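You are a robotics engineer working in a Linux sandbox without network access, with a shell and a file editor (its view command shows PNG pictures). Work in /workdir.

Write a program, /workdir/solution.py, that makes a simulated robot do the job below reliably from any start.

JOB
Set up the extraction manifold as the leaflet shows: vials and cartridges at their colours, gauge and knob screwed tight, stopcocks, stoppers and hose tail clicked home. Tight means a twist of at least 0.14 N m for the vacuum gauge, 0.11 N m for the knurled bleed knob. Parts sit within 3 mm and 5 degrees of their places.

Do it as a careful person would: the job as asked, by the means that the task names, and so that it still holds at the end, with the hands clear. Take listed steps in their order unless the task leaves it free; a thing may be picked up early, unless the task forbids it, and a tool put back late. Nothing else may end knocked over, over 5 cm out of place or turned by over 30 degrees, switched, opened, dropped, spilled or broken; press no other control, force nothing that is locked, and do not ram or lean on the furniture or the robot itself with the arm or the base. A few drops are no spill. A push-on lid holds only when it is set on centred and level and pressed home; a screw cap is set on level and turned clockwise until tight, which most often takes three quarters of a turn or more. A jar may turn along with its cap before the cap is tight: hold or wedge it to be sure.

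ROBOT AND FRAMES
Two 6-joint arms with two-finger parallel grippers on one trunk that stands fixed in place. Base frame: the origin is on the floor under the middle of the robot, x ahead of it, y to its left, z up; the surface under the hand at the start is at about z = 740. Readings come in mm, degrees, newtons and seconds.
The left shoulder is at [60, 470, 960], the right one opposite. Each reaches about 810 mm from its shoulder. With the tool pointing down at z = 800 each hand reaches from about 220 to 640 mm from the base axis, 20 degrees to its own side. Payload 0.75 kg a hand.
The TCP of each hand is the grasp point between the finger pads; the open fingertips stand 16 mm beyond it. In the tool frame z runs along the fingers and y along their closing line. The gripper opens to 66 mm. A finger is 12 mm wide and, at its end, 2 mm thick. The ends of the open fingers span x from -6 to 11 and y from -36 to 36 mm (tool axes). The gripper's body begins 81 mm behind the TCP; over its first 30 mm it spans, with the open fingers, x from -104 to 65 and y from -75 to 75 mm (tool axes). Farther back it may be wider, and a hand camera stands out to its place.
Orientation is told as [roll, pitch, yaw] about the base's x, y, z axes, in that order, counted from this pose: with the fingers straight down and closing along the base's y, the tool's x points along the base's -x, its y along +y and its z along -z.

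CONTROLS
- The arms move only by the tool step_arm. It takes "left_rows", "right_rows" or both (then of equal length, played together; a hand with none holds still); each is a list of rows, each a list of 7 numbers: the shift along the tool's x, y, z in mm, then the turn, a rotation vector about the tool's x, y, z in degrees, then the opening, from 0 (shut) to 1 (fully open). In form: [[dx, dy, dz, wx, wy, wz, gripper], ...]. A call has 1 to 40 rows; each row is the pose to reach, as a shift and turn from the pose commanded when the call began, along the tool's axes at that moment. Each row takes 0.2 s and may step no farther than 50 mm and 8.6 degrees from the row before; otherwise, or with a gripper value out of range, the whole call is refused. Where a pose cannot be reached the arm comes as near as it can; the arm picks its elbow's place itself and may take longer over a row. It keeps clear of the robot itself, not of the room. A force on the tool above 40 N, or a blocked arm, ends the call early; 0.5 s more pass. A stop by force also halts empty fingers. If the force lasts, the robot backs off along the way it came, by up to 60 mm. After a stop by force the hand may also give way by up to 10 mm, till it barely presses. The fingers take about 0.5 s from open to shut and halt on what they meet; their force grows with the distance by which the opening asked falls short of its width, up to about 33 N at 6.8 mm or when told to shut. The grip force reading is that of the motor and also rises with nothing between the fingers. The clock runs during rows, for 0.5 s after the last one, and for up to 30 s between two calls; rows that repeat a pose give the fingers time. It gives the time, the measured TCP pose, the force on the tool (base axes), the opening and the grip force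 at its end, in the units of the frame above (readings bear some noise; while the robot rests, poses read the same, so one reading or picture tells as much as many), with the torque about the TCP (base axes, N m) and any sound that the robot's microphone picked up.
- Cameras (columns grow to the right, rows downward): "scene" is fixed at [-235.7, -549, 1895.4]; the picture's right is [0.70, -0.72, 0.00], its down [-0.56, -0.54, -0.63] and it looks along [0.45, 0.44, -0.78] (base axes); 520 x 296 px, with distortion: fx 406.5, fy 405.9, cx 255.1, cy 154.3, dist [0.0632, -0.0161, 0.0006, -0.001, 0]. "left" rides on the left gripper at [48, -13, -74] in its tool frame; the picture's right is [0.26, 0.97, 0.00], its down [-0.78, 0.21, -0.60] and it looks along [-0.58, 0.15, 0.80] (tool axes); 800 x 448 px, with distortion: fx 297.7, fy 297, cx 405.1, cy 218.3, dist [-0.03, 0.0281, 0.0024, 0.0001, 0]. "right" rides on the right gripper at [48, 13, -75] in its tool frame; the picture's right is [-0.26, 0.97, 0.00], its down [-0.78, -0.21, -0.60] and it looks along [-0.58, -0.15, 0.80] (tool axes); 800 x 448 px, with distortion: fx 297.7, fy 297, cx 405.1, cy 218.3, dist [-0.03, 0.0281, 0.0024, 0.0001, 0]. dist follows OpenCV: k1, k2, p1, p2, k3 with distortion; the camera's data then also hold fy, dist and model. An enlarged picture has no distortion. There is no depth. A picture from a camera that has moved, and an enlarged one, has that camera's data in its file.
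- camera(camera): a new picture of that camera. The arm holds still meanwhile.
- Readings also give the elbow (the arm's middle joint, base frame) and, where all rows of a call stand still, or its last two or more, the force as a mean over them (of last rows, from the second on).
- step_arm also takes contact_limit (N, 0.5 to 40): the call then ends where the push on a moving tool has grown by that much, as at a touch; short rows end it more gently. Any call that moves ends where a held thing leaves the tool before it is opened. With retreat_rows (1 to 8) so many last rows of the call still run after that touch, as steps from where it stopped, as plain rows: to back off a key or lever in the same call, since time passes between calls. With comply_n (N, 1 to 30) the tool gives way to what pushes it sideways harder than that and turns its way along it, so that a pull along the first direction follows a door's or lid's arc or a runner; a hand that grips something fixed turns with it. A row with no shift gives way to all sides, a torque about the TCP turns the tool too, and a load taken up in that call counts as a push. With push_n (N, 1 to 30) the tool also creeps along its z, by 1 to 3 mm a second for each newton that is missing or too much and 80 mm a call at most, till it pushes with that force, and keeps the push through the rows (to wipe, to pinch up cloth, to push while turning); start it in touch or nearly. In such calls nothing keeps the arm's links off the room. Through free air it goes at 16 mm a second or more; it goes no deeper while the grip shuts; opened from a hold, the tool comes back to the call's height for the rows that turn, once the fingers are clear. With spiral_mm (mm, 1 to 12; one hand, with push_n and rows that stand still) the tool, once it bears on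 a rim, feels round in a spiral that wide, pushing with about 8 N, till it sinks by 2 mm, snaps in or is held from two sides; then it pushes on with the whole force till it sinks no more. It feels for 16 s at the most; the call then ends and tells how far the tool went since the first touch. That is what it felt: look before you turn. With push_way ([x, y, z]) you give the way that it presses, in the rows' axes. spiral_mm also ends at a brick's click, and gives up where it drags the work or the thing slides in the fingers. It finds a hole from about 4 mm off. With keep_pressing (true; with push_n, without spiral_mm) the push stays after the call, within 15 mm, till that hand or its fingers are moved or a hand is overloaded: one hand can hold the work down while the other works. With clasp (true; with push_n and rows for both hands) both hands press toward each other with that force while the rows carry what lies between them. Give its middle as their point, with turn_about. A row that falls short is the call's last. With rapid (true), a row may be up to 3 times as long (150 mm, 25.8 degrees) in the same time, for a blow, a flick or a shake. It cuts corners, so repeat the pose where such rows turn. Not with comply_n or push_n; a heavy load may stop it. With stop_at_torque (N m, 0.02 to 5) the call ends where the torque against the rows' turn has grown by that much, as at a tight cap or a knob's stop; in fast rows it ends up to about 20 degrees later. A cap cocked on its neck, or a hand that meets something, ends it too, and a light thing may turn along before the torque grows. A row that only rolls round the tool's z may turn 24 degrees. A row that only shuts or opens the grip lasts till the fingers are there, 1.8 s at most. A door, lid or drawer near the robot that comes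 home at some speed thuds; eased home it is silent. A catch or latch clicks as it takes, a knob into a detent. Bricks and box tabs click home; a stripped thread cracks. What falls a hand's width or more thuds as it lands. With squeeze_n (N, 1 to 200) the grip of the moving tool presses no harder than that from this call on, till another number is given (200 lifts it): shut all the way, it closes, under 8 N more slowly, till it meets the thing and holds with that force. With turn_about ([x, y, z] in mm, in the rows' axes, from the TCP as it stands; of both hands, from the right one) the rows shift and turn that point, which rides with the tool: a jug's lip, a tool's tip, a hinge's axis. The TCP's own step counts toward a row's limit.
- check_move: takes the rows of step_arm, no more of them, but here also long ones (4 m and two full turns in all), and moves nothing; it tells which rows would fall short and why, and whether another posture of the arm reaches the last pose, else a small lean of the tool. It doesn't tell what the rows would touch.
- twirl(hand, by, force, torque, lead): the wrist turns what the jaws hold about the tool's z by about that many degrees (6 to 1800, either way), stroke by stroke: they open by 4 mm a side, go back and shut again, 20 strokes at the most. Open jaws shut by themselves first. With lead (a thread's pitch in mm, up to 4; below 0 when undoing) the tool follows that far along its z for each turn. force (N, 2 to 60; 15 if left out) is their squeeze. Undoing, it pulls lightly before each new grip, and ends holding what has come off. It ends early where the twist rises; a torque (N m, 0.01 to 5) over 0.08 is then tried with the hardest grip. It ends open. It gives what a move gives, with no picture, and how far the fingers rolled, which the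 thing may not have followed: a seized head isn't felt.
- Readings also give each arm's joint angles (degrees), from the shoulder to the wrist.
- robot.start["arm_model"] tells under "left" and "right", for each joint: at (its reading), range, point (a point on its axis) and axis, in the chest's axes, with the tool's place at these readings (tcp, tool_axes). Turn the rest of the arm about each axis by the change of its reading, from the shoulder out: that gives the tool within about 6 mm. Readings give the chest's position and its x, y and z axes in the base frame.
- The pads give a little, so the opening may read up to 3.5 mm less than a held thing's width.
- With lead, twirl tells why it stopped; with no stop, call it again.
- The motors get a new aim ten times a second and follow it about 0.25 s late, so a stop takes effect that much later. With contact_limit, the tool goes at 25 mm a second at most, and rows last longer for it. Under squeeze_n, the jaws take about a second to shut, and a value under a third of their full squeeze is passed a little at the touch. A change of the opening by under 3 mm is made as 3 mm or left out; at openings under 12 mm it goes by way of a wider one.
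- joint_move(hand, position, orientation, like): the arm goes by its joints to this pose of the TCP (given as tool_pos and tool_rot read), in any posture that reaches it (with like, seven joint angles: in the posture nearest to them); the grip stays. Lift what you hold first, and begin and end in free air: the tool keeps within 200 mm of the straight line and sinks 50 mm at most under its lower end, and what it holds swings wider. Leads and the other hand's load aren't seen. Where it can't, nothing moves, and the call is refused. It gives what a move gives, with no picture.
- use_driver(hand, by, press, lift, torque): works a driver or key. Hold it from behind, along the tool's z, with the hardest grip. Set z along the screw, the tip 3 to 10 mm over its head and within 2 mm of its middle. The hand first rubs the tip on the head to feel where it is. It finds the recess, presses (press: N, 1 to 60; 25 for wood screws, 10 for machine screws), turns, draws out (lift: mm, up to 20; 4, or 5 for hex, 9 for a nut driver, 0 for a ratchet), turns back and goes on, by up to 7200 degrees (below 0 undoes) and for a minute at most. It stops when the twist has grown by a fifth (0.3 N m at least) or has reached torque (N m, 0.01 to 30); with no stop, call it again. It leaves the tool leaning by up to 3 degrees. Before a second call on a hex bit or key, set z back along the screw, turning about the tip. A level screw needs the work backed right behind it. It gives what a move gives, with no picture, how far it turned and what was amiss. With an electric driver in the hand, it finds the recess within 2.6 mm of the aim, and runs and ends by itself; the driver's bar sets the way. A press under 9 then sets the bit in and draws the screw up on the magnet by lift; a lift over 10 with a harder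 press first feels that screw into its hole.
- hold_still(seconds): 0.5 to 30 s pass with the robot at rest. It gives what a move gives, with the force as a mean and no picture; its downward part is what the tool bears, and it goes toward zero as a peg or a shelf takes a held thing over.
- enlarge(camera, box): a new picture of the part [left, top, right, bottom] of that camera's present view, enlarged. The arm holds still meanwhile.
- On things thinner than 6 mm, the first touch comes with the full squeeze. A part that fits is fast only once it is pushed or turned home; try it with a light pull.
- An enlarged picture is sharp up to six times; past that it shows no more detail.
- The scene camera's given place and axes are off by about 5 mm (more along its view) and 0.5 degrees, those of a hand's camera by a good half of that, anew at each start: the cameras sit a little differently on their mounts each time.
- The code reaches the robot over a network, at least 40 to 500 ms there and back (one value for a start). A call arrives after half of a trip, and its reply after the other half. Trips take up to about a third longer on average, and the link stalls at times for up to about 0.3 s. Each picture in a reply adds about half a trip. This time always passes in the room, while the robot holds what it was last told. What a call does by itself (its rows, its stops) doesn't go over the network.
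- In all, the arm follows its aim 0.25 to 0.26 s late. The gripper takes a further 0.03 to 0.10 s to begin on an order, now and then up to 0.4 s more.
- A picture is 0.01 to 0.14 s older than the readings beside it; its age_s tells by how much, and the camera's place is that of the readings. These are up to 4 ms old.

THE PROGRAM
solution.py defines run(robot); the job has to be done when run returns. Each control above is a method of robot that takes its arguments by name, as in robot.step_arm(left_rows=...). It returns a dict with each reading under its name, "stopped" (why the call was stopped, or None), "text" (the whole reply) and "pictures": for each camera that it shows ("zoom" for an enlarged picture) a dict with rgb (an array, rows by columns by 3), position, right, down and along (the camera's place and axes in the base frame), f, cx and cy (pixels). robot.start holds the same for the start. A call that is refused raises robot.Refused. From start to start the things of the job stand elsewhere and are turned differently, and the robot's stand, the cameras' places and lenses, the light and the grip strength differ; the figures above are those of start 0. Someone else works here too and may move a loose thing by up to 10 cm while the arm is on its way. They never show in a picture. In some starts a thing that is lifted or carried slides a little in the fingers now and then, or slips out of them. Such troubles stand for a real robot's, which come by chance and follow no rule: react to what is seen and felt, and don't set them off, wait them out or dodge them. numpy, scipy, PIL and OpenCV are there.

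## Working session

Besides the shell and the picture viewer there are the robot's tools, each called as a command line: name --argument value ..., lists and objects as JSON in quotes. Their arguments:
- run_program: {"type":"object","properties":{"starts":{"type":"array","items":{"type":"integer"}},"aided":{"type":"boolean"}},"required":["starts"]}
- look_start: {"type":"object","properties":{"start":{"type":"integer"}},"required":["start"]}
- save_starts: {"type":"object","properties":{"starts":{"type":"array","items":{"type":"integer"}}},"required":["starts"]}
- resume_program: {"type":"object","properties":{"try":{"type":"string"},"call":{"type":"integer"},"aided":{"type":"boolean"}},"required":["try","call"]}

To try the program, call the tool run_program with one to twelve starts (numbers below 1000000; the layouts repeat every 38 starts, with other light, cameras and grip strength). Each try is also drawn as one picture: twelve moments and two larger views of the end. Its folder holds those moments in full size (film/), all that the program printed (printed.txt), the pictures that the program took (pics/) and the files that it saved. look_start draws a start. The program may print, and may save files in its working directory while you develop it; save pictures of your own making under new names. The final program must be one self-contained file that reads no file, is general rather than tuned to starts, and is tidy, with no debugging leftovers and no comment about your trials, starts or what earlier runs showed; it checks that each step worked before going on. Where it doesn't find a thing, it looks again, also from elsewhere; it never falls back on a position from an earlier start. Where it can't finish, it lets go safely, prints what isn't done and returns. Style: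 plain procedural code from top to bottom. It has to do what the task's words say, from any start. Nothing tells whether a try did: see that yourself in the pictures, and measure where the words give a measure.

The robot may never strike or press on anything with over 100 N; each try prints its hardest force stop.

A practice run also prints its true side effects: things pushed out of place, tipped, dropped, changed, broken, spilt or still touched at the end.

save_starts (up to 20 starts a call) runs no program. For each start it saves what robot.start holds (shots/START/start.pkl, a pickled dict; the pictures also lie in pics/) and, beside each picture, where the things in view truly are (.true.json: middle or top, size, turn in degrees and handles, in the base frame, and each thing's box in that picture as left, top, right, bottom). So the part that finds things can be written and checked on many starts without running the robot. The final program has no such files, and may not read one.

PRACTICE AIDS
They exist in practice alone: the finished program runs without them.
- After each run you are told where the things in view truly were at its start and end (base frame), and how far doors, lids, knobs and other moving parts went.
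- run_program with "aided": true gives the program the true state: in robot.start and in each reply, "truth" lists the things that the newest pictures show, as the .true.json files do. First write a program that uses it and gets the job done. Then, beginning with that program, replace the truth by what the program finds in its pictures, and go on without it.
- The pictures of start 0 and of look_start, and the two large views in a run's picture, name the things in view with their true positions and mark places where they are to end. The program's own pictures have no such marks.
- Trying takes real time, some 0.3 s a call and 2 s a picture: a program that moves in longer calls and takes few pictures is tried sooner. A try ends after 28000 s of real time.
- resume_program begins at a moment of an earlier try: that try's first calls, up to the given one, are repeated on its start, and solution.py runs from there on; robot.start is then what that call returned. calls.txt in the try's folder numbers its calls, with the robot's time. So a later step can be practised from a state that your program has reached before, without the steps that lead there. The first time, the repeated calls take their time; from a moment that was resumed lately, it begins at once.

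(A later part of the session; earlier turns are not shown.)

```bash
cd /workdir; cat src/50_find.py src/60_move.py
```

```text
# ------------------------------------------------------------------ finding things

BENCH = np.array([[150., -560.], [850., 950.]])


def material_map(view, stuff):
    """For each pixel, how much it looks like a material, from 1 to 255; 0 where the fingers are."""
    if stuff not in view.maps:
        likeness, k, smooth = S.likeness[view.hand], STUFF[stuff], cv2.blur(view.rgb, (3, 3))
        if stuff == "clear":
            contrast = cv2.morphologyEx(smooth[..., 1], cv2.MORPH_GRADIENT, np.ones((5, 5), np.uint8))
            looks = np.clip((contrast * np.float32(S.gain[view.hand][1]) - 10) * 10, 0, 255).astype(np.uint8)
        elif stuff in ("table", "ground"):
            looks = likeness[k][colour_codes(smooth)]
        else:
            looks = cv2.subtract(likeness[k], likeness[AROUND[k]]).ravel()[colour_codes(smooth)]
        view.maps[stuff] = np.maximum(looks, 1) * (view.hidden == 0)
    return view.maps[stuff]


def slant(view, z, corner, cell, size):
    """For each spot of a level map, the sine of the angle at which the view looks down on it, from the vertical."""
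    x, y, height = np.float32(camera_of(view)[:3, 3] - [*corner, z])
    aside = (cell * np.arange(size[0], dtype="f") - x) ** 2 + ((cell * np.arange(size[1], dtype="f") - y) ** 2)[:, None]
    return np.sqrt(aside / (aside + height ** 2))


def layer_map(views, stuff, z, corner, cell, size):
    """A map of the level plane at height z: how much each spot looks like the material, over the views that see it."""
    total, seen = np.zeros(size[::-1], np.float32), np.zeros(size[::-1], np.float32)
    for view in views:
        plane = (inv(camera_of(view)) @ [[cell, 0, corner[0]], [0, cell, corner[1]], [0, 0, z], [0, 0, 1]])[:3]
        lens = np.array([[view.f, 0, view.centre[0]], [0, view.f, view.centre[1]], [0, 0, 1]])
        layer = cv2.warpPerspective(material_map(view, stuff), lens @ plane, size,
                                    flags=cv2.INTER_NEAREST | cv2.WARP_INVERSE_MAP)
        slope = plane[2].astype(np.float32)
        depth = slope[0] * np.arange(size[0], dtype="f") + (slope[1] * np.arange(size[1], dtype="f") + slope[2])[:, None]
        weight = ((layer > 0) & (depth > 40) & (depth < 800)) * np.minimum(np.float32(view.f) / np.maximum(depth, 40), 2)
        if stuff in COLOUR_PLACES and z > TABLE + 44:
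            weight *= .01 + slant(view, z, corner, cell, size) ** 4
        total += weight * layer
        seen += weight
    return total / (255 * (seen + .03)), seen


def vote(views, probes, region, cell, yaws, count, apart, allowed=None, maps=None):
    """The best places (x, y, yaw, score) for a pattern of probes: groups of material, weight, height and points."""
    margin = int(max(72, *[norm(np.array(p[3])).max() for p in probes]) / cell) + 2
    inner = np.ceil((region[1] - region[0]) / cell).astype(int)
    size, maps = tuple(int(n) for n in inner + 2 * margin), {} if maps is None else maps
    for stuff, _, z, _ in probes:
        if (stuff, z, size) not in maps:
            maps[stuff, z, size] = layer_map(views, stuff, z, region[0] - margin * cell, cell, size)[0]
    layers = [maps[stuff, z, size] * np.float32(weight / len(points)) for stuff, weight, z, points in probes]
    best, best_yaw = np.full(inner[::-1], -9., np.float32), np.zeros(inner[::-1], np.float32)
    for yaw in yaws:
        score = np.zeros_like(best)
        for layer, probe in zip(layers, probes):
            for i, j in np.rint(np.array(probe[3]) @ about(2, yaw)[:2, :2].T / cell).astype(int) + margin:
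                score += layer[j:j + inner[1], i:i + inner[0]]
        best_yaw[score > best] = yaw
        np.maximum(best, score, out=best)
    if allowed is not None:
        best[~allowed] = -9
    places = []
    for _ in range(count):
        j, i = np.unravel_index(best.argmax(), best.shape)
        places.append((*(region[0] + cell * np.array([i, j])), float(best_yaw[j, i]), float(best[j, i])))
        cv2.circle(best, (int(i), int(j)), int(apart / cell), -9., -1)
    return places


def part_probes(kind, mode, height):
    """Points inside a resting part, by material and height, and a ring of bare ground around it."""
    shape = [p for p in SHAPES[kind] if p.solid and (p.stuff != "clear" or kind == "hose tail")]
    groups = {}
    for p in shape:
        core = np.linspace(p.low, p.high, 2 * int(1 + p.half[2] / 3) + 1)[1::2]
        across = np.r_[[[0, 0]], CIRCLE[::9] * .6 * p.half[0]] if p.half[0] > 7 else np.zeros((1, 2))
        for x, y, z in apply(mode.T, [(*(p.middle[:2] + at), z) for z in core for at in across]):
            if z > 0:
                groups.setdefault(p.stuff, {}).setdefault(round(z / 6) * 6 + height, []).append((x, y))
    if kind == "gauge" and mode.name == "upright":
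        groups = {"pale": {height + 36: CIRCLE[::6] * 14}, "black": {height + 24: CIRCLE[::3] * 21}}
    telling = "orange" if kind == "stopcock" else next(iter(groups))
    weights = {stuff: 1 if len(groups) == 1 else .8 if stuff == telling else .3 for stuff in groups}
    probes = [(stuff, weights[stuff] * len(points) / sum(map(len, layers.values())), z, np.array(points))
              for stuff, layers in groups.items() for z, points in layers.items()]
    X = apply(mode.T, np.vstack([p.points for p in shape]))
    ring = CIRCLE[::3] * ((X.max(0) - X.min(0))[:2] / 2 + 9) + (X.max(0) + X.min(0))[:2] / 2
    return probes + [("ground", .4, height, ring)] + [(stuff, -weight, round(X[:, 2].mean() / 6) * 6 + height, ring * 1.15)
                                                      for stuff, weight in weights.items()]


def within(thing, spots, margin):
    """Which spots (... x 2) lie over a thing, or within the margin of it."""
    X = np.vstack([p.points for p in thing.shape])
    X = X @ (level(0, 0, 0, -yaw_of(thing.T)) @ thing.T)[:3, :3].T
    local = (spots - thing.T[:2, 3]) @ about(2, yaw_of(thing.T))[:2, :2]
    return ((local > X.min(0)[:2] - margin) & (local < X.max(0)[:2] + margin)).all(-1)


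def views_of(point, views, count, but=(), axis=np.zeros(3)):
    """The views that show a point best, across an axis and from directions as unlike as can be."""
    rated = []
    for view in views:
        camera = camera_of(view)
        X = apply(inv(camera), point)
        around = pixels(view, X + np.c_[CIRCLE[::6] * 12, np.zeros(6)])
        if X[2] > 50 and not look_up(view.hidden, around, 1).any():
            line = np.linspace(point, camera[:3, 3], 40)[3:]
            if all(distance_to(t, line).min() > 2 for t in S.things if not any(t is b for b in but)):
                sight = unit(point - camera[:3, 3])
                rated.append([min(view.f / norm(X), 5) ** .7 * (1.02 - dot(sight, axis) ** 2), sight, view])
    chosen, best = [], max([r[0] for r in rated], default=0)
    rated = [r for r in rated if r[0] > .25 * best]
    while rated and len(chosen) < count:
        _, sight, view = rated.pop(int(np.argmax([r[0] for r in rated])))
        chosen.append(view)
        for r in rated:
            r[0] *= min(1, .4 + angle_between(r[1], sight))
    return chosen


def agreement(view, T, shape):
    """How well the colours inside a shape's outline suit its materials, each of which counts alike."""
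    labels, outlines = paint(view, T, shape)
    v, u = np.nonzero(labels)
    shown = view.hidden[v, u] == 0
    stuffs = np.array([0] + [STUFF[o[0]] for o in outlines])[labels[v, u]][shown]
    codes = colour_codes(view.rgb[v, u][shown])
    marks = []
    for k in set(stuffs) - {STUFF["clear"]}:
        suited = suits(view.hand, codes[stuffs == k], k, STUFF["ground"])
        if list(STUFF)[k] in COLOUR_PLACES:  # a label may hide a part of the band
            suited = np.sort(suited)[len(suited) // 3:]
        marks.append((min(1, 4 * (stuffs == k).mean()), suited.mean()))
    return sum(w * m for w, m in marks) / sum(w for w, _ in marks) if marks else .6


def fit_part(kind, T, views, place=(6, 6, 1), angle=(4, 4, 15)):
    """Fits a part to views, and rates the fit from 0 to 1."""
    cameras = [camera_of(v) for v in views]
    middle = EZ * HEIGHT[kind] / 2
    scale = max(v.f / norm(apply(T, middle) - C[:3, 3]) for v, C in zip(views, cameras))
    first = np.clip(np.max(place) * scale, 4, 40)
    reaches = np.geomspace(first, 2, 2 + int(np.log2(first / 2)))
    fit = fit_shape(views, cameras, SHAPES[kind], T, spread(T, place, angle, middle), reaches, .5)
    colours = np.mean([agreement(v, inv(C) @ fit.T, SHAPES[kind]) for v, C in zip(views, cameras)])
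    fit.rating = fit.share * np.clip(.4 + colours, 0, 1)
    fit.colours = colours
    return fit


def supports(region, everywhere):
    """The levels that a part may rest on in a region: height, whether it has holes, its extent, and a test of spots."""
    plates = [t for t in S.things if t.kind in PLATES or t.kind == "leaflet"]
    tops = {"tray": TRAY_TOP, **({"cover": COVER_TOP, "chamber": BLOCK_TOP} if everywhere else {})}
    levels = [(TABLE, False, region, lambda spots: ~np.any([within(t, spots, 0) for t in plates], 0))]
    for t in plates:
        low, high = bounds(t)
        extent = np.array([np.maximum(low[:2] - 4, region[0]), np.minimum(high[:2] + 4, region[1])])
        if t.kind in tops and (extent[1] > extent[0] + 4).all():
            levels.append((t.T[2, 3] + tops[t.kind], t.kind == "tray", extent, lambda spots, t=t: within(t, spots, 2)))
    return levels


def seek_part(kind, views, region, but=(), everywhere=False, tries=5, maps=None):
    """Fits of a part to the views, best first, at places that no other known part takes."""
    others = [t for t in S.things if t.kind in RESTS and not any(t is b for b in but)]
    guesses, maps = [], {} if maps is None else maps
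    for height, holed, extent, over in supports(region, everywhere):
        spots = np.indices(np.ceil((extent[1] - extent[0]) / 2).astype(int)).T * 2 + extent[0]
        allowed = over(spots) & ~np.any([np.zeros(spots.shape[:2], bool), *[within(t, spots, 3) for t in others]], 0)
        for mode in RESTS[kind]:
            if holed or not mode.sunk:
                yaws = [0] if mode.round else np.arange(24) * 15 * DEG
                for x, y, yaw, score in vote(views, part_probes(kind, mode, height), extent, 2, yaws, PART_COUNTS[kind] + 2, 20, allowed, maps):
                    guesses.append((score, mode, height, x, y, yaw))
    places, fits = [], []
    for score, mode, height, x, y, yaw in sorted(guesses, key=lambda g: -g[0]):
        first = next((p for p in places if np.hypot(p[0] - x, p[1] - y) < 20), None)
        if first is None and len(places) < tries:
            first = x, y, score
            places.append(first)
        if first is None or score < max(.45, first[2] - .3):
            continue
        start = level(x, y, height, yaw) @ mode.T
        shown = views_of(apply(start, [0, 0, HEIGHT[kind] / 2]), views, 3, but, start[:3, 2] * (HEIGHT[kind] > 50))
        for half_turn in (0,) if mode.round or family(kind) not in ("hose tail", "stopper", "knob") else (0, np.pi):
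            if shown:
                start = level(x, y, height, yaw + half_turn) @ mode.T
                fit = fit_part(kind, start, shown)
                fit.rating *= np.exp(-(angle_between(fit.T[2, :3], start[2, :3]) / .4) ** 2)
                fit.rating *= .85 if mode.name == "inverted" else 1
                fit.mode, fit.height, fit.score, fit.views = mode, height, score, shown
                fits.append(fit)
    return sorted(fits, key=lambda f: -f.rating)


# ------------------------------------------------------------------ driving the arms

JOINT_LOW = np.array([-100, -95, 10, -165, 16, -168]) * DEG
JOINT_HIGH = np.array([100, 64, 170, 165, 120, 168]) * DEG
SAG = np.array([0, -.2, -.1, -.7, -.27, -1]) * DEG          # per N m of weight
FRICTION = np.array([.17, .55, .15, .12, .22, .18]) * DEG   # how far a joint trails its aim
LOAD_FRICTION = np.array([0, .09, .1, 0, 0, 0]) * DEG
GIVE = np.array([.35, .32, .11, 1., .35, 2.]) * DEG         # per N m that the tool exerts


def call(control, **arguments):
    try:
        reply = getattr(S.robot, control)(**arguments)
    except S.robot.Refused as refusal:
        raise Trouble(f"{control} was refused: {refusal}")
    take_readings(reply)
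    S.heard += str(reply.get("heard") or "")
    for hand, held in S.held.items():
        if held:
            held.thing.T = tool(hand) @ held.grip
    return reply


def take_readings(reply):
    for hand in HANDS:
        S.q[hand], S.width[hand] = joint_reading(reply, hand), float(reply[hand + "_width"])


def tool(hand):
    return true_tool(hand, S.q[hand])


def joints_for(hand, T):
    """What the joints must read for the tool to be truly at T; NaN where out of reach."""
    q = backward(hand, T)
    return q - joint_errors(hand, q - S.errors[hand][:6])


def leeway(q):
    """How far (radians) the joints are from their limits and from a stretched elbow; below 0 if out of reach."""
    return np.nan_to_num(np.minimum(q - JOINT_LOW, JOINT_HIGH - q).min(-1), nan=-1.)


def lag(hand, q):
    """By how much the aim leads each joint against its weight, and by how much more to make it move."""
    torque, load = weight_torque(hand, q), S.load[hand] * 9.81 * down_torque(hand, q)
    trim = S.trim[hand]
    return SAG * torque - GIVE * load + trim.mean(0), FRICTION + LOAD_FRICTION * abs(torque + load) + (trim[1] - trim[0]) / 2


def down_torque(hand, q, point=np.zeros(3)):
    """The joints' torques (N m) for one newton downward at a point of the tool."""
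    points, axes, T = chain(hand, q)
    return .001 * np.cross(apply(T, point)[..., None, :] - points, axes)[..., 2]


def rows_for(hand, aims):
    """The rows of one call for as many of the aims as fit into it, and the aim of each row."""
    origin, last, played, rows = forward(hand, S.aim[hand]), S.aim[hand], [], [np.zeros(6)]
    for aim in aims:
        step = (gap(origin, forward(hand, aim)) - rows[-1]) / [49, 49, 49, 8.4 * DEG, 8.4 * DEG, 8.4 * DEG]
        parts = np.linspace(last, aim, 2 + int(max(norm(step[:3]), norm(step[3:])) * 1.02))[1:]
        if played and (len(rows) + len(parts) > 41 or norm(rows[-1][3:]) > 110 * DEG):
            break
        rows += list(gap(origin, forward(hand, parts)))
        played.append(len(parts))
        last = aim
    return np.array(rows[1:]) / [1, 1, 1, DEG, DEG, DEG], played


def send(hand, aims, openings=None, **options):
    """Plays aims for the joints, as a rule one a row, in as many calls as it takes."""
    openings = np.broadcast_to(S.opening[hand] if openings is None else openings, len(aims))
    while True:
        rows, played = rows_for(hand, aims)
        done = len(played)
        rows = np.c_[rows, np.repeat(np.clip(openings[:done] / FULL_OPENING, 0, 1), played)]
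        reply = call("step_arm", **{hand + "_rows": rows.round(4).tolist()}, **options)
        S.aim[hand], S.opening[hand] = aims[done - 1], float(openings[done - 1])
        if "out of reach" in reply["text"]:
            reply["stopped"] = reply["stopped"] or "out of reach"
        if reply["stopped"]:
            S.aim[hand], S.adrift[hand] = S.q[hand] + lag(hand, S.q[hand])[0], True
        aims, openings = aims[done:], openings[done:]
        if reply["stopped"] or len(aims) == 0:
            return reply


def in_steps(hand, waypoints, stride, twist):
    """Joint angles along waypoints, so that no step is longer than stride (mm) or turns more than twist (degrees)."""
    dense = np.vstack([np.linspace(a, b, 24, endpoint=False) for a, b in zip(waypoints[:-1], waypoints[1:])] + [waypoints[-1]])
    T = forward(hand, dense)
    steps = gap(T[:-1], T[1:])
    effort = np.max([norm(steps[:, :3]) / stride, norm(steps[:, 3:]) / DEG / twist, abs(np.diff(dense, axis=0)).max(1) / DEG / twist / 1.2], 0)
    way = np.r_[0, np.cumsum(effort + 1e-9)]
    marks = [0.]
    while marks[-1] < way[-1]:
        marks.append(marks[-1] + min(1., .3 + .35 * (len(marks) - 1), .2 + .45 * (way[-1] - marks[-1])))
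    marks = np.array(marks[1:]) * way[-1] / marks[-1]
    return np.stack([np.interp(marks, way, dense[:, j]) for j in range(6)], 1)


def headings(start, path):
    """For each step of a path, which way each joint last had to move: -1, 0 or 1."""
    way, ways = np.zeros(6), []
    for q in path:
        moves = abs(q - start) > FRICTION / 8
        way, start = np.where(moves, np.sign(q - start), way), np.where(moves, q, start)
        ways.append(way)
    return np.array(ways)


def follow(hand, waypoints, stride=42., twist=7., dwell=2, opening=None, learn=True, **options):
    """Takes the joints through waypoints, leading each by its lag, and leaves them at rest in the last."""
    path = in_steps(hand, np.vstack([S.q[hand], waypoints]), stride, twist)
    way = headings(S.q[hand], path)
    sag, friction = lag(hand, path)
    aims = path + sag + way * friction
    aims = np.vstack([aims] + [aims[-1]] * dwell + [path[-1] + sag[-1]])
    openings = np.where(np.arange(len(aims)) < len(path) / 2, S.opening[hand], opening or S.opening[hand])
    reply = send(hand, aims, openings, **options)
    if learn and dwell > 1 and not reply["stopped"]:
        short = np.clip(path[-1] - S.q[hand], -FRICTION, FRICTION) * (way[-1] == [[-1], [1]])
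        S.trim[hand] = np.clip(S.trim[hand] + .7 * short, -2 * FRICTION, 2 * FRICTION)
    return reply


def line_to(hand, T):
    """Waypoints that take the tool to T in a straight line."""
    way = gap(tool(hand), T)
    shares = np.linspace(0, 1, 2 + int(max(norm(way[:3]) / 12, norm(way[3:]) / (8 * DEG))))[1:]
    q = joints_for(hand, tool(hand) @ nudge(shares[:, None] * way))
    if not np.isfinite(q).all() or abs(np.diff(np.vstack([S.q[hand], q]), axis=0)).max() > 60 * DEG:
        raise Trouble(f"the {hand} arm cannot go straight there")
    return q


def glide(hand, T, stride=10., **options):
    reply = follow(hand, line_to(hand, T), stride, 4., **options)
    if reply["stopped"]:
        raise Trouble(f"the {hand} hand was stopped: {reply['stopped']}")
    return reply


def resync(hand):
    """After a stop, gives the arm an absolute aim again, where it stands in free air."""
    if not S.adrift[hand]:
        return
    S.aim[hand], S.adrift[hand] = S.q[hand] + lag(hand, S.q[hand])[0], False
    T = forward(hand, S.aim[hand])
    angles = Rotation.from_matrix(T[:3, :3] @ TOOL_DOWN).as_euler("xyz", degrees=True)
    try:
        call("joint_move", hand=hand, position=T[:3, 3].tolist(), orientation=angles.tolist(),
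             like=np.insert(S.aim[hand] / joint_signs(hand), 2, 0).tolist())
    except Trouble:
        pass


def arrive(hand, T, points, near_enough):
    """Goes to T, and corrects the joints till some points of the tool are where they should be."""
    for attempt in range(4):
        glide(hand, T, dwell=3)
        miss = apply(T, points) - apply(tool(hand), points)
        note("  arrive", miss[norm(miss * [1, 1, .4]).argmax()])
        if norm(miss * [1, 1, .4]).max() < near_enough * (1 + .25 * attempt):
            break


def bear_down(hand, T, force, point):
    """Aims the tool at T, and beyond that by as much as makes a point of it press straight down with this force."""
    q, lower = joints_for(hand, np.array([T, shift(0, 0, -1) @ T]))
    if not np.isfinite(q + lower).all():
        raise Trouble(f"the {hand} arm cannot reach there")
    sag, friction = lag(hand, q)
    aim = q + sag + np.tanh((lower - q) / (.02 * DEG)) * friction + force * GIVE * down_torque(hand, q, point)
    return send(hand, np.array([(S.aim[hand] + aim) / 2, aim, aim, aim]))


def ease(hand):
    """Lets the arm stand without pushing."""
    return send(hand, [S.q[hand] + lag(hand, S.q[hand])[0]] * 2)


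def set_fingers(hand, opening, **options):
    return send(hand, [S.aim[hand]], opening, **options)
```

```bash
cd /workdir; cat src/65_room.py src/70_survey.py
```

```text
# ------------------------------------------------------------------ keeping clear

FAR, TIP_BALLS = 60., 64
HAND_BODY = np.array([*[(x, y, -97, 17) for x in (-14, 18) for y in range(-60, 61, 20)],
                      *[(x, y, z, 19) for x in (-45, -68, -91) for y in (-10, 10) for z in (-100, -130)],
                      (48, -13, -82, 17), (48, 13, -82, 17), (30, 0, -110, 22),
                      (0, 0, -130, 42), (0, 0, -165, 42), (0, 0, -200, 38)], float)
STAND = Record(T=np.eye(4), shape=[block(600, 1400, 0, 835, (-115, 0)),
                                   *[block(300, 200, 835, 915, (10, y)) for y in (-470, 470)],
                                   *[drum(None, (70, 915), (70, 1000), at=(60, y)) for y in (-470, 470)]])
WALL = Record(T=np.eye(4), shape=[block(200, 3000, 0, 1300, (980, 0))])


@lru_cache(64)
def hand_balls(width):
    """Balls (x, y, z, radius) that cover the gripper, in the tool's frame."""
    balls = []
    for z in (16.5, 11, 4, -4, -13, -24, -36, -46, -57, -68, -79):
        x0, x1, y0, y1 = (np.interp(-z, [-16.5, 38, 46, 57, 68, 80], sizes) for sizes in (
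            [-2.7, -21.3, -24, -26, -28, -28], [7.2, 18, 26, 34, 28, 26], [0, 5, 6, 6, 6, 6], [1.7, 25.7, 28, 31, 33, 33]))
        section = lattice(x1 - x0, y1 - y0, 3 if z > -10 else 4, 2, ((x0 + x1) / 2, (width + y0 + y1) / 2))
        balls += [(x, side * y, z, 0) for x, y in section for side in (-1, 1)]
    return np.vstack([balls, HAND_BODY])


def thing_balls(thing):
    """Balls that cover a thing, in its own frame."""
    balls = []
    for p in thing.shape:
        if p.solid and p.round:
            radius = min(p.half[0], p.half[2] + 3)
            rim = CIRCLE[::6] * (p.half[0] - radius) if p.half[0] > radius + 1 else np.zeros((1, 2))
            balls += [(*(p.middle[:2] + at), z, radius) for at in rim for z in np.linspace(p.low, p.high, 2 + int(p.half[2] / 8))]
        elif p.solid:
            outline = lattice(*2 * p.half[:2], *(2 + p.half[:2] // 8).astype(int), p.middle[:2], rim=True)
            balls += [(*at, z, 0) for at in outline for z in (p.low, p.high)]
    return np.array(balls)


def distance_to(thing, X):
    """Signed distance from points (n x 3) to a thing."""
    X = apply(inv(thing.T), X).astype(np.float32)
    least = np.full(len(X), 1e3, np.float32)
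    for p in thing.shape:
        if p.solid:
            x, y, z = abs(X - p.middle.astype(np.float32)).T
            if p.round:
                flat = np.hypot(x, y) - p.half[0]
            else:
                x, y = x - p.half[0], y - p.half[1]
                flat = np.hypot(x.clip(0), y.clip(0)) + np.maximum(x, y).clip(None, 0)
            z = z - p.half[2]
            least = np.minimum(least, np.hypot(flat.clip(0), z.clip(0)) + np.maximum(flat, z).clip(None, 0))
    return least


def bounds(thing):
    least, most = np.min([p.least for p in thing.shape], 0), np.max([p.most for p in thing.shape], 0)
    middle, half = apply(thing.T, (least + most) / 2), abs(thing.T[:3, :3]) @ (most - least) / 2
    return middle - half, middle + half


def clearance(X, radii, things, floor=TABLE):
    """For each set of balls (n x m x 3), its least distance from the things and the table, up to FAR."""
    radii = np.broadcast_to(np.float32(radii), X.shape[1])
    X = np.ascontiguousarray(np.moveaxis(X, 2, 0), np.float32)
    lowest, highest = (X - radii).min(2).T, (X + radii).max(2).T
    least = np.minimum(lowest[:, 2] - floor, FAR)
    for thing in things:
        low, high = np.float32(bounds(thing))
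        sets = np.flatnonzero(np.maximum(low - highest, lowest - high).max(1) < least)
        Y = X[:, sets]
        apart = (abs(Y - (low + high)[:, None, None] / 2) - (high - low)[:, None, None] / 2).max(0) - radii
        near = apart < least[sets, None]
        if near.any():
            apart[~near] = FAR
            apart[near] = distance_to(thing, Y[:, near].T) - radii[near.nonzero()[1]]
            least[sets] = np.minimum(least[sets], apart.min(1))
    return least


def obstacles(*but):
    held = [h.thing for h in S.held.values() if h]
    return [t for t in [STAND, WALL, *S.unknown, *S.things] if not any(t is b for b in [*but, *held])]


def arm_balls(hand, q, width=None, laden=True):
    """Balls that cover the forearm, the hand and what it holds: their middles (n x m x 3) and radii."""
    balls = hand_balls(S.width[hand] if width is None else width)
    held = S.held[hand]
    if held and laden:
        own = thing_balls(held.thing)
        balls = np.vstack([balls, np.c_[apply(held.grip, own[:, :3]), own[:, 3]]])
    points, _, T = chain(hand, q + joint_errors(hand, q))
    share = np.linspace(0, .85, 6)[:, None]
    forearm = points[:, 2:3] * (1 - share) + points[:, 3:4] * share
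    return np.concatenate([apply(T, balls[:, :3]), forearm], 1), np.r_[balls[:, 3], np.full(6, 36.)]


def room_at(hand, q, but=(), width=None, laden=True, split=False):
    """How much room the arm has at each of the joint angles q (n x 6); if split, the fingertips and the rest."""
    X, radii = arm_balls(hand, q, width, laden)
    things = obstacles(*but)
    tips, room = clearance(X[:, :TIP_BALLS], 0, things), clearance(X[:, TIP_BALLS:], radii[TIP_BALLS:], things)
    X, radii = X[:, ::4], radii[::4]
    points = chain(hand, q)[0]
    upper, offset = (points[:, 2] - points[:, 1])[:, None], X[:, :-2] - points[:, 1:2]
    share = np.clip(dot(offset, upper) / dot(upper, upper), 0, 1)[..., None]
    room = np.minimum(room, (norm(offset - share * upper) - radii[:-2]).min(1) - 45)
    Y, others = arm_balls(OTHER[hand], S.q[OTHER[hand]][None])
    Y, others = Y[0, ::5], others[::5]
    if not split and (np.maximum(Y.min(0) - X.max((0, 1)), X.min((0, 1)) - Y.max(0)) < 200).all():
        apart = np.sqrt(np.maximum(dot(X, X)[..., None] + dot(Y, Y) - 2 * X @ Y.T, 0)) - radii[:, None] - others
        room = np.minimum(room, apart.min((1, 2)) - 40)
    return (tips, room) if split else np.minimum(tips, room)


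def raised(hand, q, height):
    """Joint angles with the tool up to so much higher, drawn in toward the shoulder where it must be."""
    T = forward(hand, q)
    inward = unit((SHOULDER[hand] - T[:3, 3]) * [1, 1, 0])
    for up, back in ((1, 0), (1, .3), (1, .6), (.6, .6), (.3, .6)):
        higher = backward(hand, shift(*height * (up * EZ + back * inward)) @ T)
        if leeway(higher) > 0:
            return higher
    return q


def find_way(hand, goal, width, margin=22.):
    """Waypoints through free air from where the arm is to the goal."""
    start = S.q[hand]
    ends = room_at(hand, np.array([start, goal]), width=width)
    tips = true_tool(hand, np.array([start, goal]))[:, :3, 3]
    cruising = TABLE + (0 if S.held[hand] else 130)  # an empty hand passes over all that may have been moved

    def free(a, b):
        q = np.linspace(a, b, 3 + int(abs(b - a) @ [20, 20, 16, 9, 9, 5]))
        path = true_tool(hand, q)[:, None, :3, 3]
        if (path[:, 0, 2] < np.minimum(cruising, (tips[:, 2] - 20 + norm((path - tips)[..., :2])).min(1))).any():
            return False
        return (room_at(hand, q, width=width) >= np.minimum(margin, (ends - 2.5 + .2 * norm(path - tips)).min(1))).all()

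    if free(start, goal):
        return [goal]
    for height in (50, 110, 180, 260):
        first, last = raised(hand, start, height), raised(hand, goal, height)
        for way in ([start, first, goal], [start, last, goal], [start, first, last, goal]):
            if all(free(a, b) for a, b in zip(way[:-1], way[1:])):
                return way[1:]
    trees = [[[start]], [[goal]]]
    for turn_number in range(400):
        tree, other = trees[turn_number % 2], trees[1 - turn_number % 2]
        lure = np.clip((start + goal) / 2 + S.random.normal(size=6) * [.5, .5, .4, .5, .5, .9] - [0, .3, 0, 0, 0, 0], JOINT_LOW, JOINT_HIGH)
        branch = min(tree, key=lambda b: norm(b[-1] - lure))
        step = branch[-1] + (lure - branch[-1]) * min(1, S.random.uniform(.15, .8) / norm(lure - branch[-1]))
        if free(branch[-1], step):
            tree.append(branch + [step])
            meeting = min(other, key=lambda b: norm(b[-1] - step))
            if free(step, meeting[-1]):
                way = tree[-1] + meeting[::-1]
                return (way[::-1] if turn_number % 2 else way)[1:]
    raise Trouble(f"no free way for the {hand} arm")


def travel(hand, goal, opening=None, **pace):
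    if leeway(goal) < -3 * DEG:
        raise Trouble(f"out of the {hand} arm's reach")
    resync(hand)
    reply = follow(hand, np.array(find_way(hand, goal, max(S.width[hand], opening or 0))), opening=opening, **pace)
    if reply["stopped"]:
        raise Trouble(f"the {hand} arm was stopped on its way: {reply['stopped']}")


# ------------------------------------------------------------------ looking about

PICTURE = np.array([800, 448])
CLEAR_RAY = unit([0, -.42, 1])  # a line of sight, in the camera's frame, that passes well over the fingertips


def take_view(hand, points, zoom):
    """A new picture from a hand's camera, enlarged up to so many times about one or more points."""
    uv = pixels(S.lens[hand], apply(inv(tool(hand) @ mount(hand)), np.atleast_2d(points)))
    zoom = min(zoom, *(.72 * PICTURE / (np.ptp(uv, axis=0) + 1)))
    if zoom < 1.15:
        picture = S.robot.camera(camera=hand)["pictures"][hand]
    else:
        size = PICTURE / zoom
        corner = np.clip((uv.min(0) + uv.max(0) - size) / 2, 0, PICTURE - size)
        picture = S.robot.enlarge(camera=hand, box=np.r_[corner, corner + size].astype(int).tolist())["pictures"]["zoom"]
    q = backward_near(hand, picture_pose(picture) @ inv(S.given_mount[hand]), S.q[hand])
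    return make_view(hand, picture, q if np.isfinite(q).all() else S.q[hand], S.width[hand])


def viewpoints(hand, point, distances, steepest=50, count=500, but=()):
    """Joint angles from which the camera has a free sight of a point, and the directions that it looks in."""
    slant = steepest * DEG * np.sqrt(S.random.uniform(0, 1, count))
    R = (about(2, S.random.uniform(-np.pi, np.pi, count)) @ about(1, slant) @ about(2, S.random.uniform(-np.pi, np.pi, count))
         @ TOOL_DOWN @ swing(mount(hand)[:3, :3] @ CLEAR_RAY, EZ))
    sight = R @ mount(hand)[:3, :3] @ CLEAR_RAY
    eye = point - sight * S.random.uniform(*distances, count)[:, None]
    q = joints_for(hand, pose(R, eye - R @ mount(hand)[:3, 3]))
    good = np.flatnonzero((leeway(q) > 4 * DEG) & (abs(q[:, 3]) < 110 * DEG))
    if len(good):
        line = np.linspace(point - 25 * sight[good], eye[good], 30, axis=1)
        good = good[(room_at(hand, q[good]) > 30) & (clearance(line, 0, obstacles(*S.unknown, *but)) > 4)]
    return q[good], sight[good]


def effort(hand, q):
    return (abs(q - S.q[hand]) * [2, 2, 1.5, 1, 1, .7]).max(-1)


def got_to(hand, q):
    try:
        travel(hand, q, dwell=1)
    except Trouble as trouble:
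        note("!!", trouble)
        return False
    return True


def view_point(hand, point, distances, zoom, unlike=(), steepest=50, but=(), best=0):
    """Looks at a point from a handy place, in a direction unlike those given. None if the arm can't."""
    q, sight = viewpoints(hand, point, distances, steepest, but=but)
    cost = effort(hand, q) + (5 if best else 1.5) * abs(angle_between(sight, -EZ) - best * DEG)
    for earlier in unlike:
        cost = cost + 8 * np.maximum(40 * DEG - angle_between(sight, earlier), 0)
    for k in cost.argsort()[:3]:
        if got_to(hand, q[k]):
            view = take_view(hand, point, zoom)
            view.sight = sight[k]
            return view


def table_gain(views):
    """The factors that turn the table's colour in these views into the usual one."""
    colours = []
    for view in views:
        spots = np.c_[lattice(300, 700, 30, 60, (430, 250 * SIDE[view.hand])), np.full(1800, TABLE)]
        uv = pixels(view, apply(inv(camera_of(view)), spots))
        colours.append(sample(view.rgb, uv)[look_up(view.hidden, uv, 1) == 0] + 1.)
    colours = np.vstack(colours)
    colours = colours[colours.sum(1) > np.percentile(colours.sum(1), 35)]
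    blueness = colours[:, 2] / colours[:, 0]
    return TABLE_TINT / np.median(colours[blueness > np.percentile(blueness, 45)], 0)


def sight_fingers(hand):
    """Tells from the open fingertips how the camera sits on the hand."""
    view = take_view(hand, apply(tool(hand), [2, 0, 12]), 2.6)
    view.hidden = view.blank
    blades = [finger(side, view.width)[0] for side in (-1, 1)]
    fit = fit_shape([view], [mount(hand)], blades, np.eye(4), spread(np.eye(4), 6, .3), (60, 30, 12, 6, 3, 2))
    if fit.share > .65:
        note_sighting(view, None, inv(mount(hand)) @ fit.T, fit.firmness)
        calibrate()
    return fit.share > .65


def settle(plate, T, height=TABLE, exact=True):
    """Notes that a plate has come to rest in a new place."""
    plate.T = level(*T[:2, 3], height, yaw_of(T))
    plate.stay = Record(T=plate.T, height=height, slack=spread(plate.T, [100, 100, .3 if exact else 2], [.1, .1, 50] if exact else [1, 1, 50]))


def seek_plate(kind, view, region, height=TABLE):
    """The best fit of a plate to one view, or None."""
    camera = camera_of(view)
    probes = [(stuff, weight, z + height, points) for stuff, weight, z, points in PATTERNS[kind]]
    fits = []
    for x, y, yaw, score in vote([view], probes, region, 4, np.arange(72) * 5 * DEG, 2, 40):
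        for half_turn in (0, np.pi) if kind == "tray" else (0,):
            if score > .7:
                T = level(x, y, height, yaw + half_turn)
                fits.append(fit_shape([view], [camera], SHAPES[kind], T, spread(T, [15, 15, 30], 4), (14, 9, 5, 3, 2)))
    others = [t for t in S.things if t.kind in PLATES and t.kind != kind and t.T[2, 3] > height - 30 and not t.home]
    fits = [f for f in fits if f.counts[0] > 50 and f.share > (.7 if kind in ("cover", "carrier") else .55)
            and abs(f.T[2, 3] - height) < 30 and all(norm(f.T[:2, 3] - t.T[:2, 3]) > 70 for t in others)]
    return max(fits, key=lambda f: f.share * f.counts[0] ** .3, default=None)


def record(view, plate, fit):
    note_sighting(view, plate, inv(camera_of(view)) @ fit.T, fit.firmness)
    calibrate()
    for thing in S.things:
        if thing.kind in PLATES:
            thing.T = thing.stay.T


def sight_plate(view, plate):
    """Finds a known plate in a view and calibrates with it; tells whether it was seen."""
    wide = not S.calibrated
    fit = fit_shape([view], [camera_of(view)], plate.shape, plate.T, spread(plate.T, 12, 3), (20, 12, 6, 3, 2) if wide else (8, 4, 2))
    if fit.share < .55 and fit.counts[0] > 50:
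        fit = seek_plate(plate.kind, view, plate.T[:2, 3] + [[-120], [120]], plate.stay.height) or fit
    seen = fit.share > .55 and fit.counts[0] > 50 and norm(gap(plate.T, fit.T)[3:]) < 9 * DEG
    if seen:
        record(view, plate, fit)
    note("sight", view.hand, plate.kind, fit.share, fit.counts[0], S.sightings[-1].misfit, gap(plate.T, fit.T) * [1, 1, 1, 57, 57, 57])
    return seen


def new_thing(kind):
    return Record(kind=kind, shape=SHAPES[kind], home=None, tried=[], sure=False, fast=False, turned=0.)


def known(kind):
    return [t for t in S.things if t.kind == kind]


def middle_of(thing):
    return apply(thing.T, thing.shape[0].middle + [0, 0, thing.shape[0].half[2]] if thing.kind in PLATES else [0, 0, HEIGHT[thing.kind] / 2])


def find_plates():
    """Overlooks the bench from high up till the four plates are found."""
    spots = {"left": [(420, 560), (430, 200), (600, 450), (300, 450), (480, 0), (450, 750)],
             "right": [(400, -200), (450, 50), (500, -350), (350, -80), (450, 200), (300, -300)]}
    for hand in HANDS:
        views = [view_point(hand, np.array([*spot, TABLE]), (430, 480), 1, steepest=25) for spot in spots[hand][:2]]
        learn_colours(hand, table_gain([v for v in views if v]))
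        for spot in spots[hand]:
            if sight_fingers(hand):
                break
            view_point(hand, np.array([*spot, TABLE]), (300, 400), 1, steepest=25)
        S.views += [v for v in views if v]
    for attempt in range(12):
        for kind in PLATES:
            if not known(kind):
                fits = [(seek_plate(kind, v, BENCH), v) for v in S.views[-4 if attempt == 0 else -2:]]
                fits = [(fit, v) for fit, v in fits if fit]
                if fits:
                    fit, view = max(fits, key=lambda f: f[0].share * f[0].counts[0] ** .3)
                    plate = new_thing(kind)
                    settle(plate, fit.T)
                    S.things.append(plate)
                    note("found", kind, attempt, view.hand, fit.share, fit.counts, fit.T[:3, 3], yaw_of(fit.T) / DEG)
                    record(view, plate, fit)
        if all(known(kind) for kind in PLATES):
            return
        for hand in HANDS:
            spot = spots[hand][(attempt + 2) % 6]
            S.views.append(view_point(hand, np.array([*spot, TABLE]), (330, 480), 1, steepest=30) or S.views[-1])
    raise Trouble("not found: " + ", ".join(kind for kind in PLATES if not known(kind)))


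def calibrate_arm(hand, count):
    """Looks at the plates from many postures, each as unlike the earlier ones as can be."""
    plates = [t for t in S.things if t.kind in PLATES]
    choices = [(plate, q) for plate in plates
               for q in viewpoints(hand, middle_of(plate), (190, 300), 50, 400, [plate])[0][:80]]
    if not choices:
        return
    angles = np.array([q for _, q in choices]) * [1.5, 1.5, 1.5, 1, 1, .6]
    picks = [int(effort(hand, np.array([q for _, q in choices])).argmin())]
    while len(picks) < count:
        taken = np.array([sum(choices[k][0] is plate for k in picks) for plate, _ in choices])
        picks.append(int((norm(angles[:, None] - angles[picks]).min(1) / (1 + .3 * taken)).argmax()))
    while picks:
        plate, q = choices[picks.pop(int(np.argmin([effort(hand, choices[k][1]) for k in picks])))]
        if got_to(hand, q):
            S.views.append(take_view(hand, middle_of(plate), 1.6))
            sight_plate(S.views[-1], plate)


def recalibrate():
    """Goes through all views again, now that it is known well where each plate should show in them."""
    fingers = [s for s in S.sightings if not s.plate]
    plates = [t for t in S.things if t.kind in PLATES]

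    def fits(plate, T, reaches):
        for view in S.views:
            camera = camera_of(view)
            X = apply(inv(camera), middle_of(plate))
            if 60 < X[2] < 450 and not look_up(view.hidden, pixels(view, X[None]), 1)[0]:
                yield view, fit_shape([view], [camera], plate.shape, T, spread(T, 8, 2), reaches)

    tray = known("tray")[0]
    settle(tray, max((tray.T, tray.T @ level(0, 0, 0, np.pi)), key=lambda T: sum(f.share for _, f in fits(tray, T, (8, 4, 2)))))
    for reaches in ((16, 9, 5, 3, 2), (6, 3, 2)):
        S.sightings = list(fingers)
        for plate in plates:
            for view, fit in fits(plate, plate.T, reaches):
                if fit.share > .63 and fit.counts[0] > 80:
                    note_sighting(view, plate, inv(camera_of(view)) @ fit.T, fit.firmness)
        calibrate(5)
        for plate in plates:
            plate.T = plate.stay.T
        note("misfit", len(S.sightings), np.percentile([s.misfit for s in S.sightings], [50, 80, 100]))


PARKING = {hand: np.array([270., 560 * SIDE[hand], 1080]) for hand in HANDS}


def park(hand):
    travel(hand, joints_for(hand, pose(about(2, SIDE[hand] * .5) @ TOOL_DOWN, PARKING[hand])), dwell=0)


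def begin(robot):
    start = robot.start
    S.__dict__.clear()
    S.robot, S.random = robot, np.random.default_rng(1)
    S.q, S.width, S.aim, S.gain, S.likeness = {}, {}, {}, {}, {}
    S.trim = {h: np.zeros((2, 6)) for h in HANDS}
    S.errors = {h: np.zeros(len(ARM_SLACK)) for h in HANDS}
    S.held, S.load = dict.fromkeys(HANDS), dict.fromkeys(HANDS, 0.)
    S.adrift, S.heard, S.cramped = dict.fromkeys(HANDS, True), "", False
    S.things, S.views, S.sightings, S.calibrated, S.grips = [], [], [], False, {}
    S.unknown = [Record(T=np.eye(4), shape=[block(700, 2000, 0, 875, (540, 0)), block(300, 1000, 0, 1025, (740, 150))])]
    take_readings(start)
    S.opening = dict.fromkeys(HANDS, FULL_OPENING)
    S.given_mount = {h: inv(tool_reading(start, h)) @ picture_pose(start["pictures"][h]) for h in HANDS}
    S.lens = {h: Record(f=start["pictures"][h]["f"], centre=np.array([start["pictures"][h][c] for c in ("cx", "cy")])) for h in HANDS}
    for hand in HANDS:
        resync(hand)
    for hand in HANDS:
        park(hand)
```

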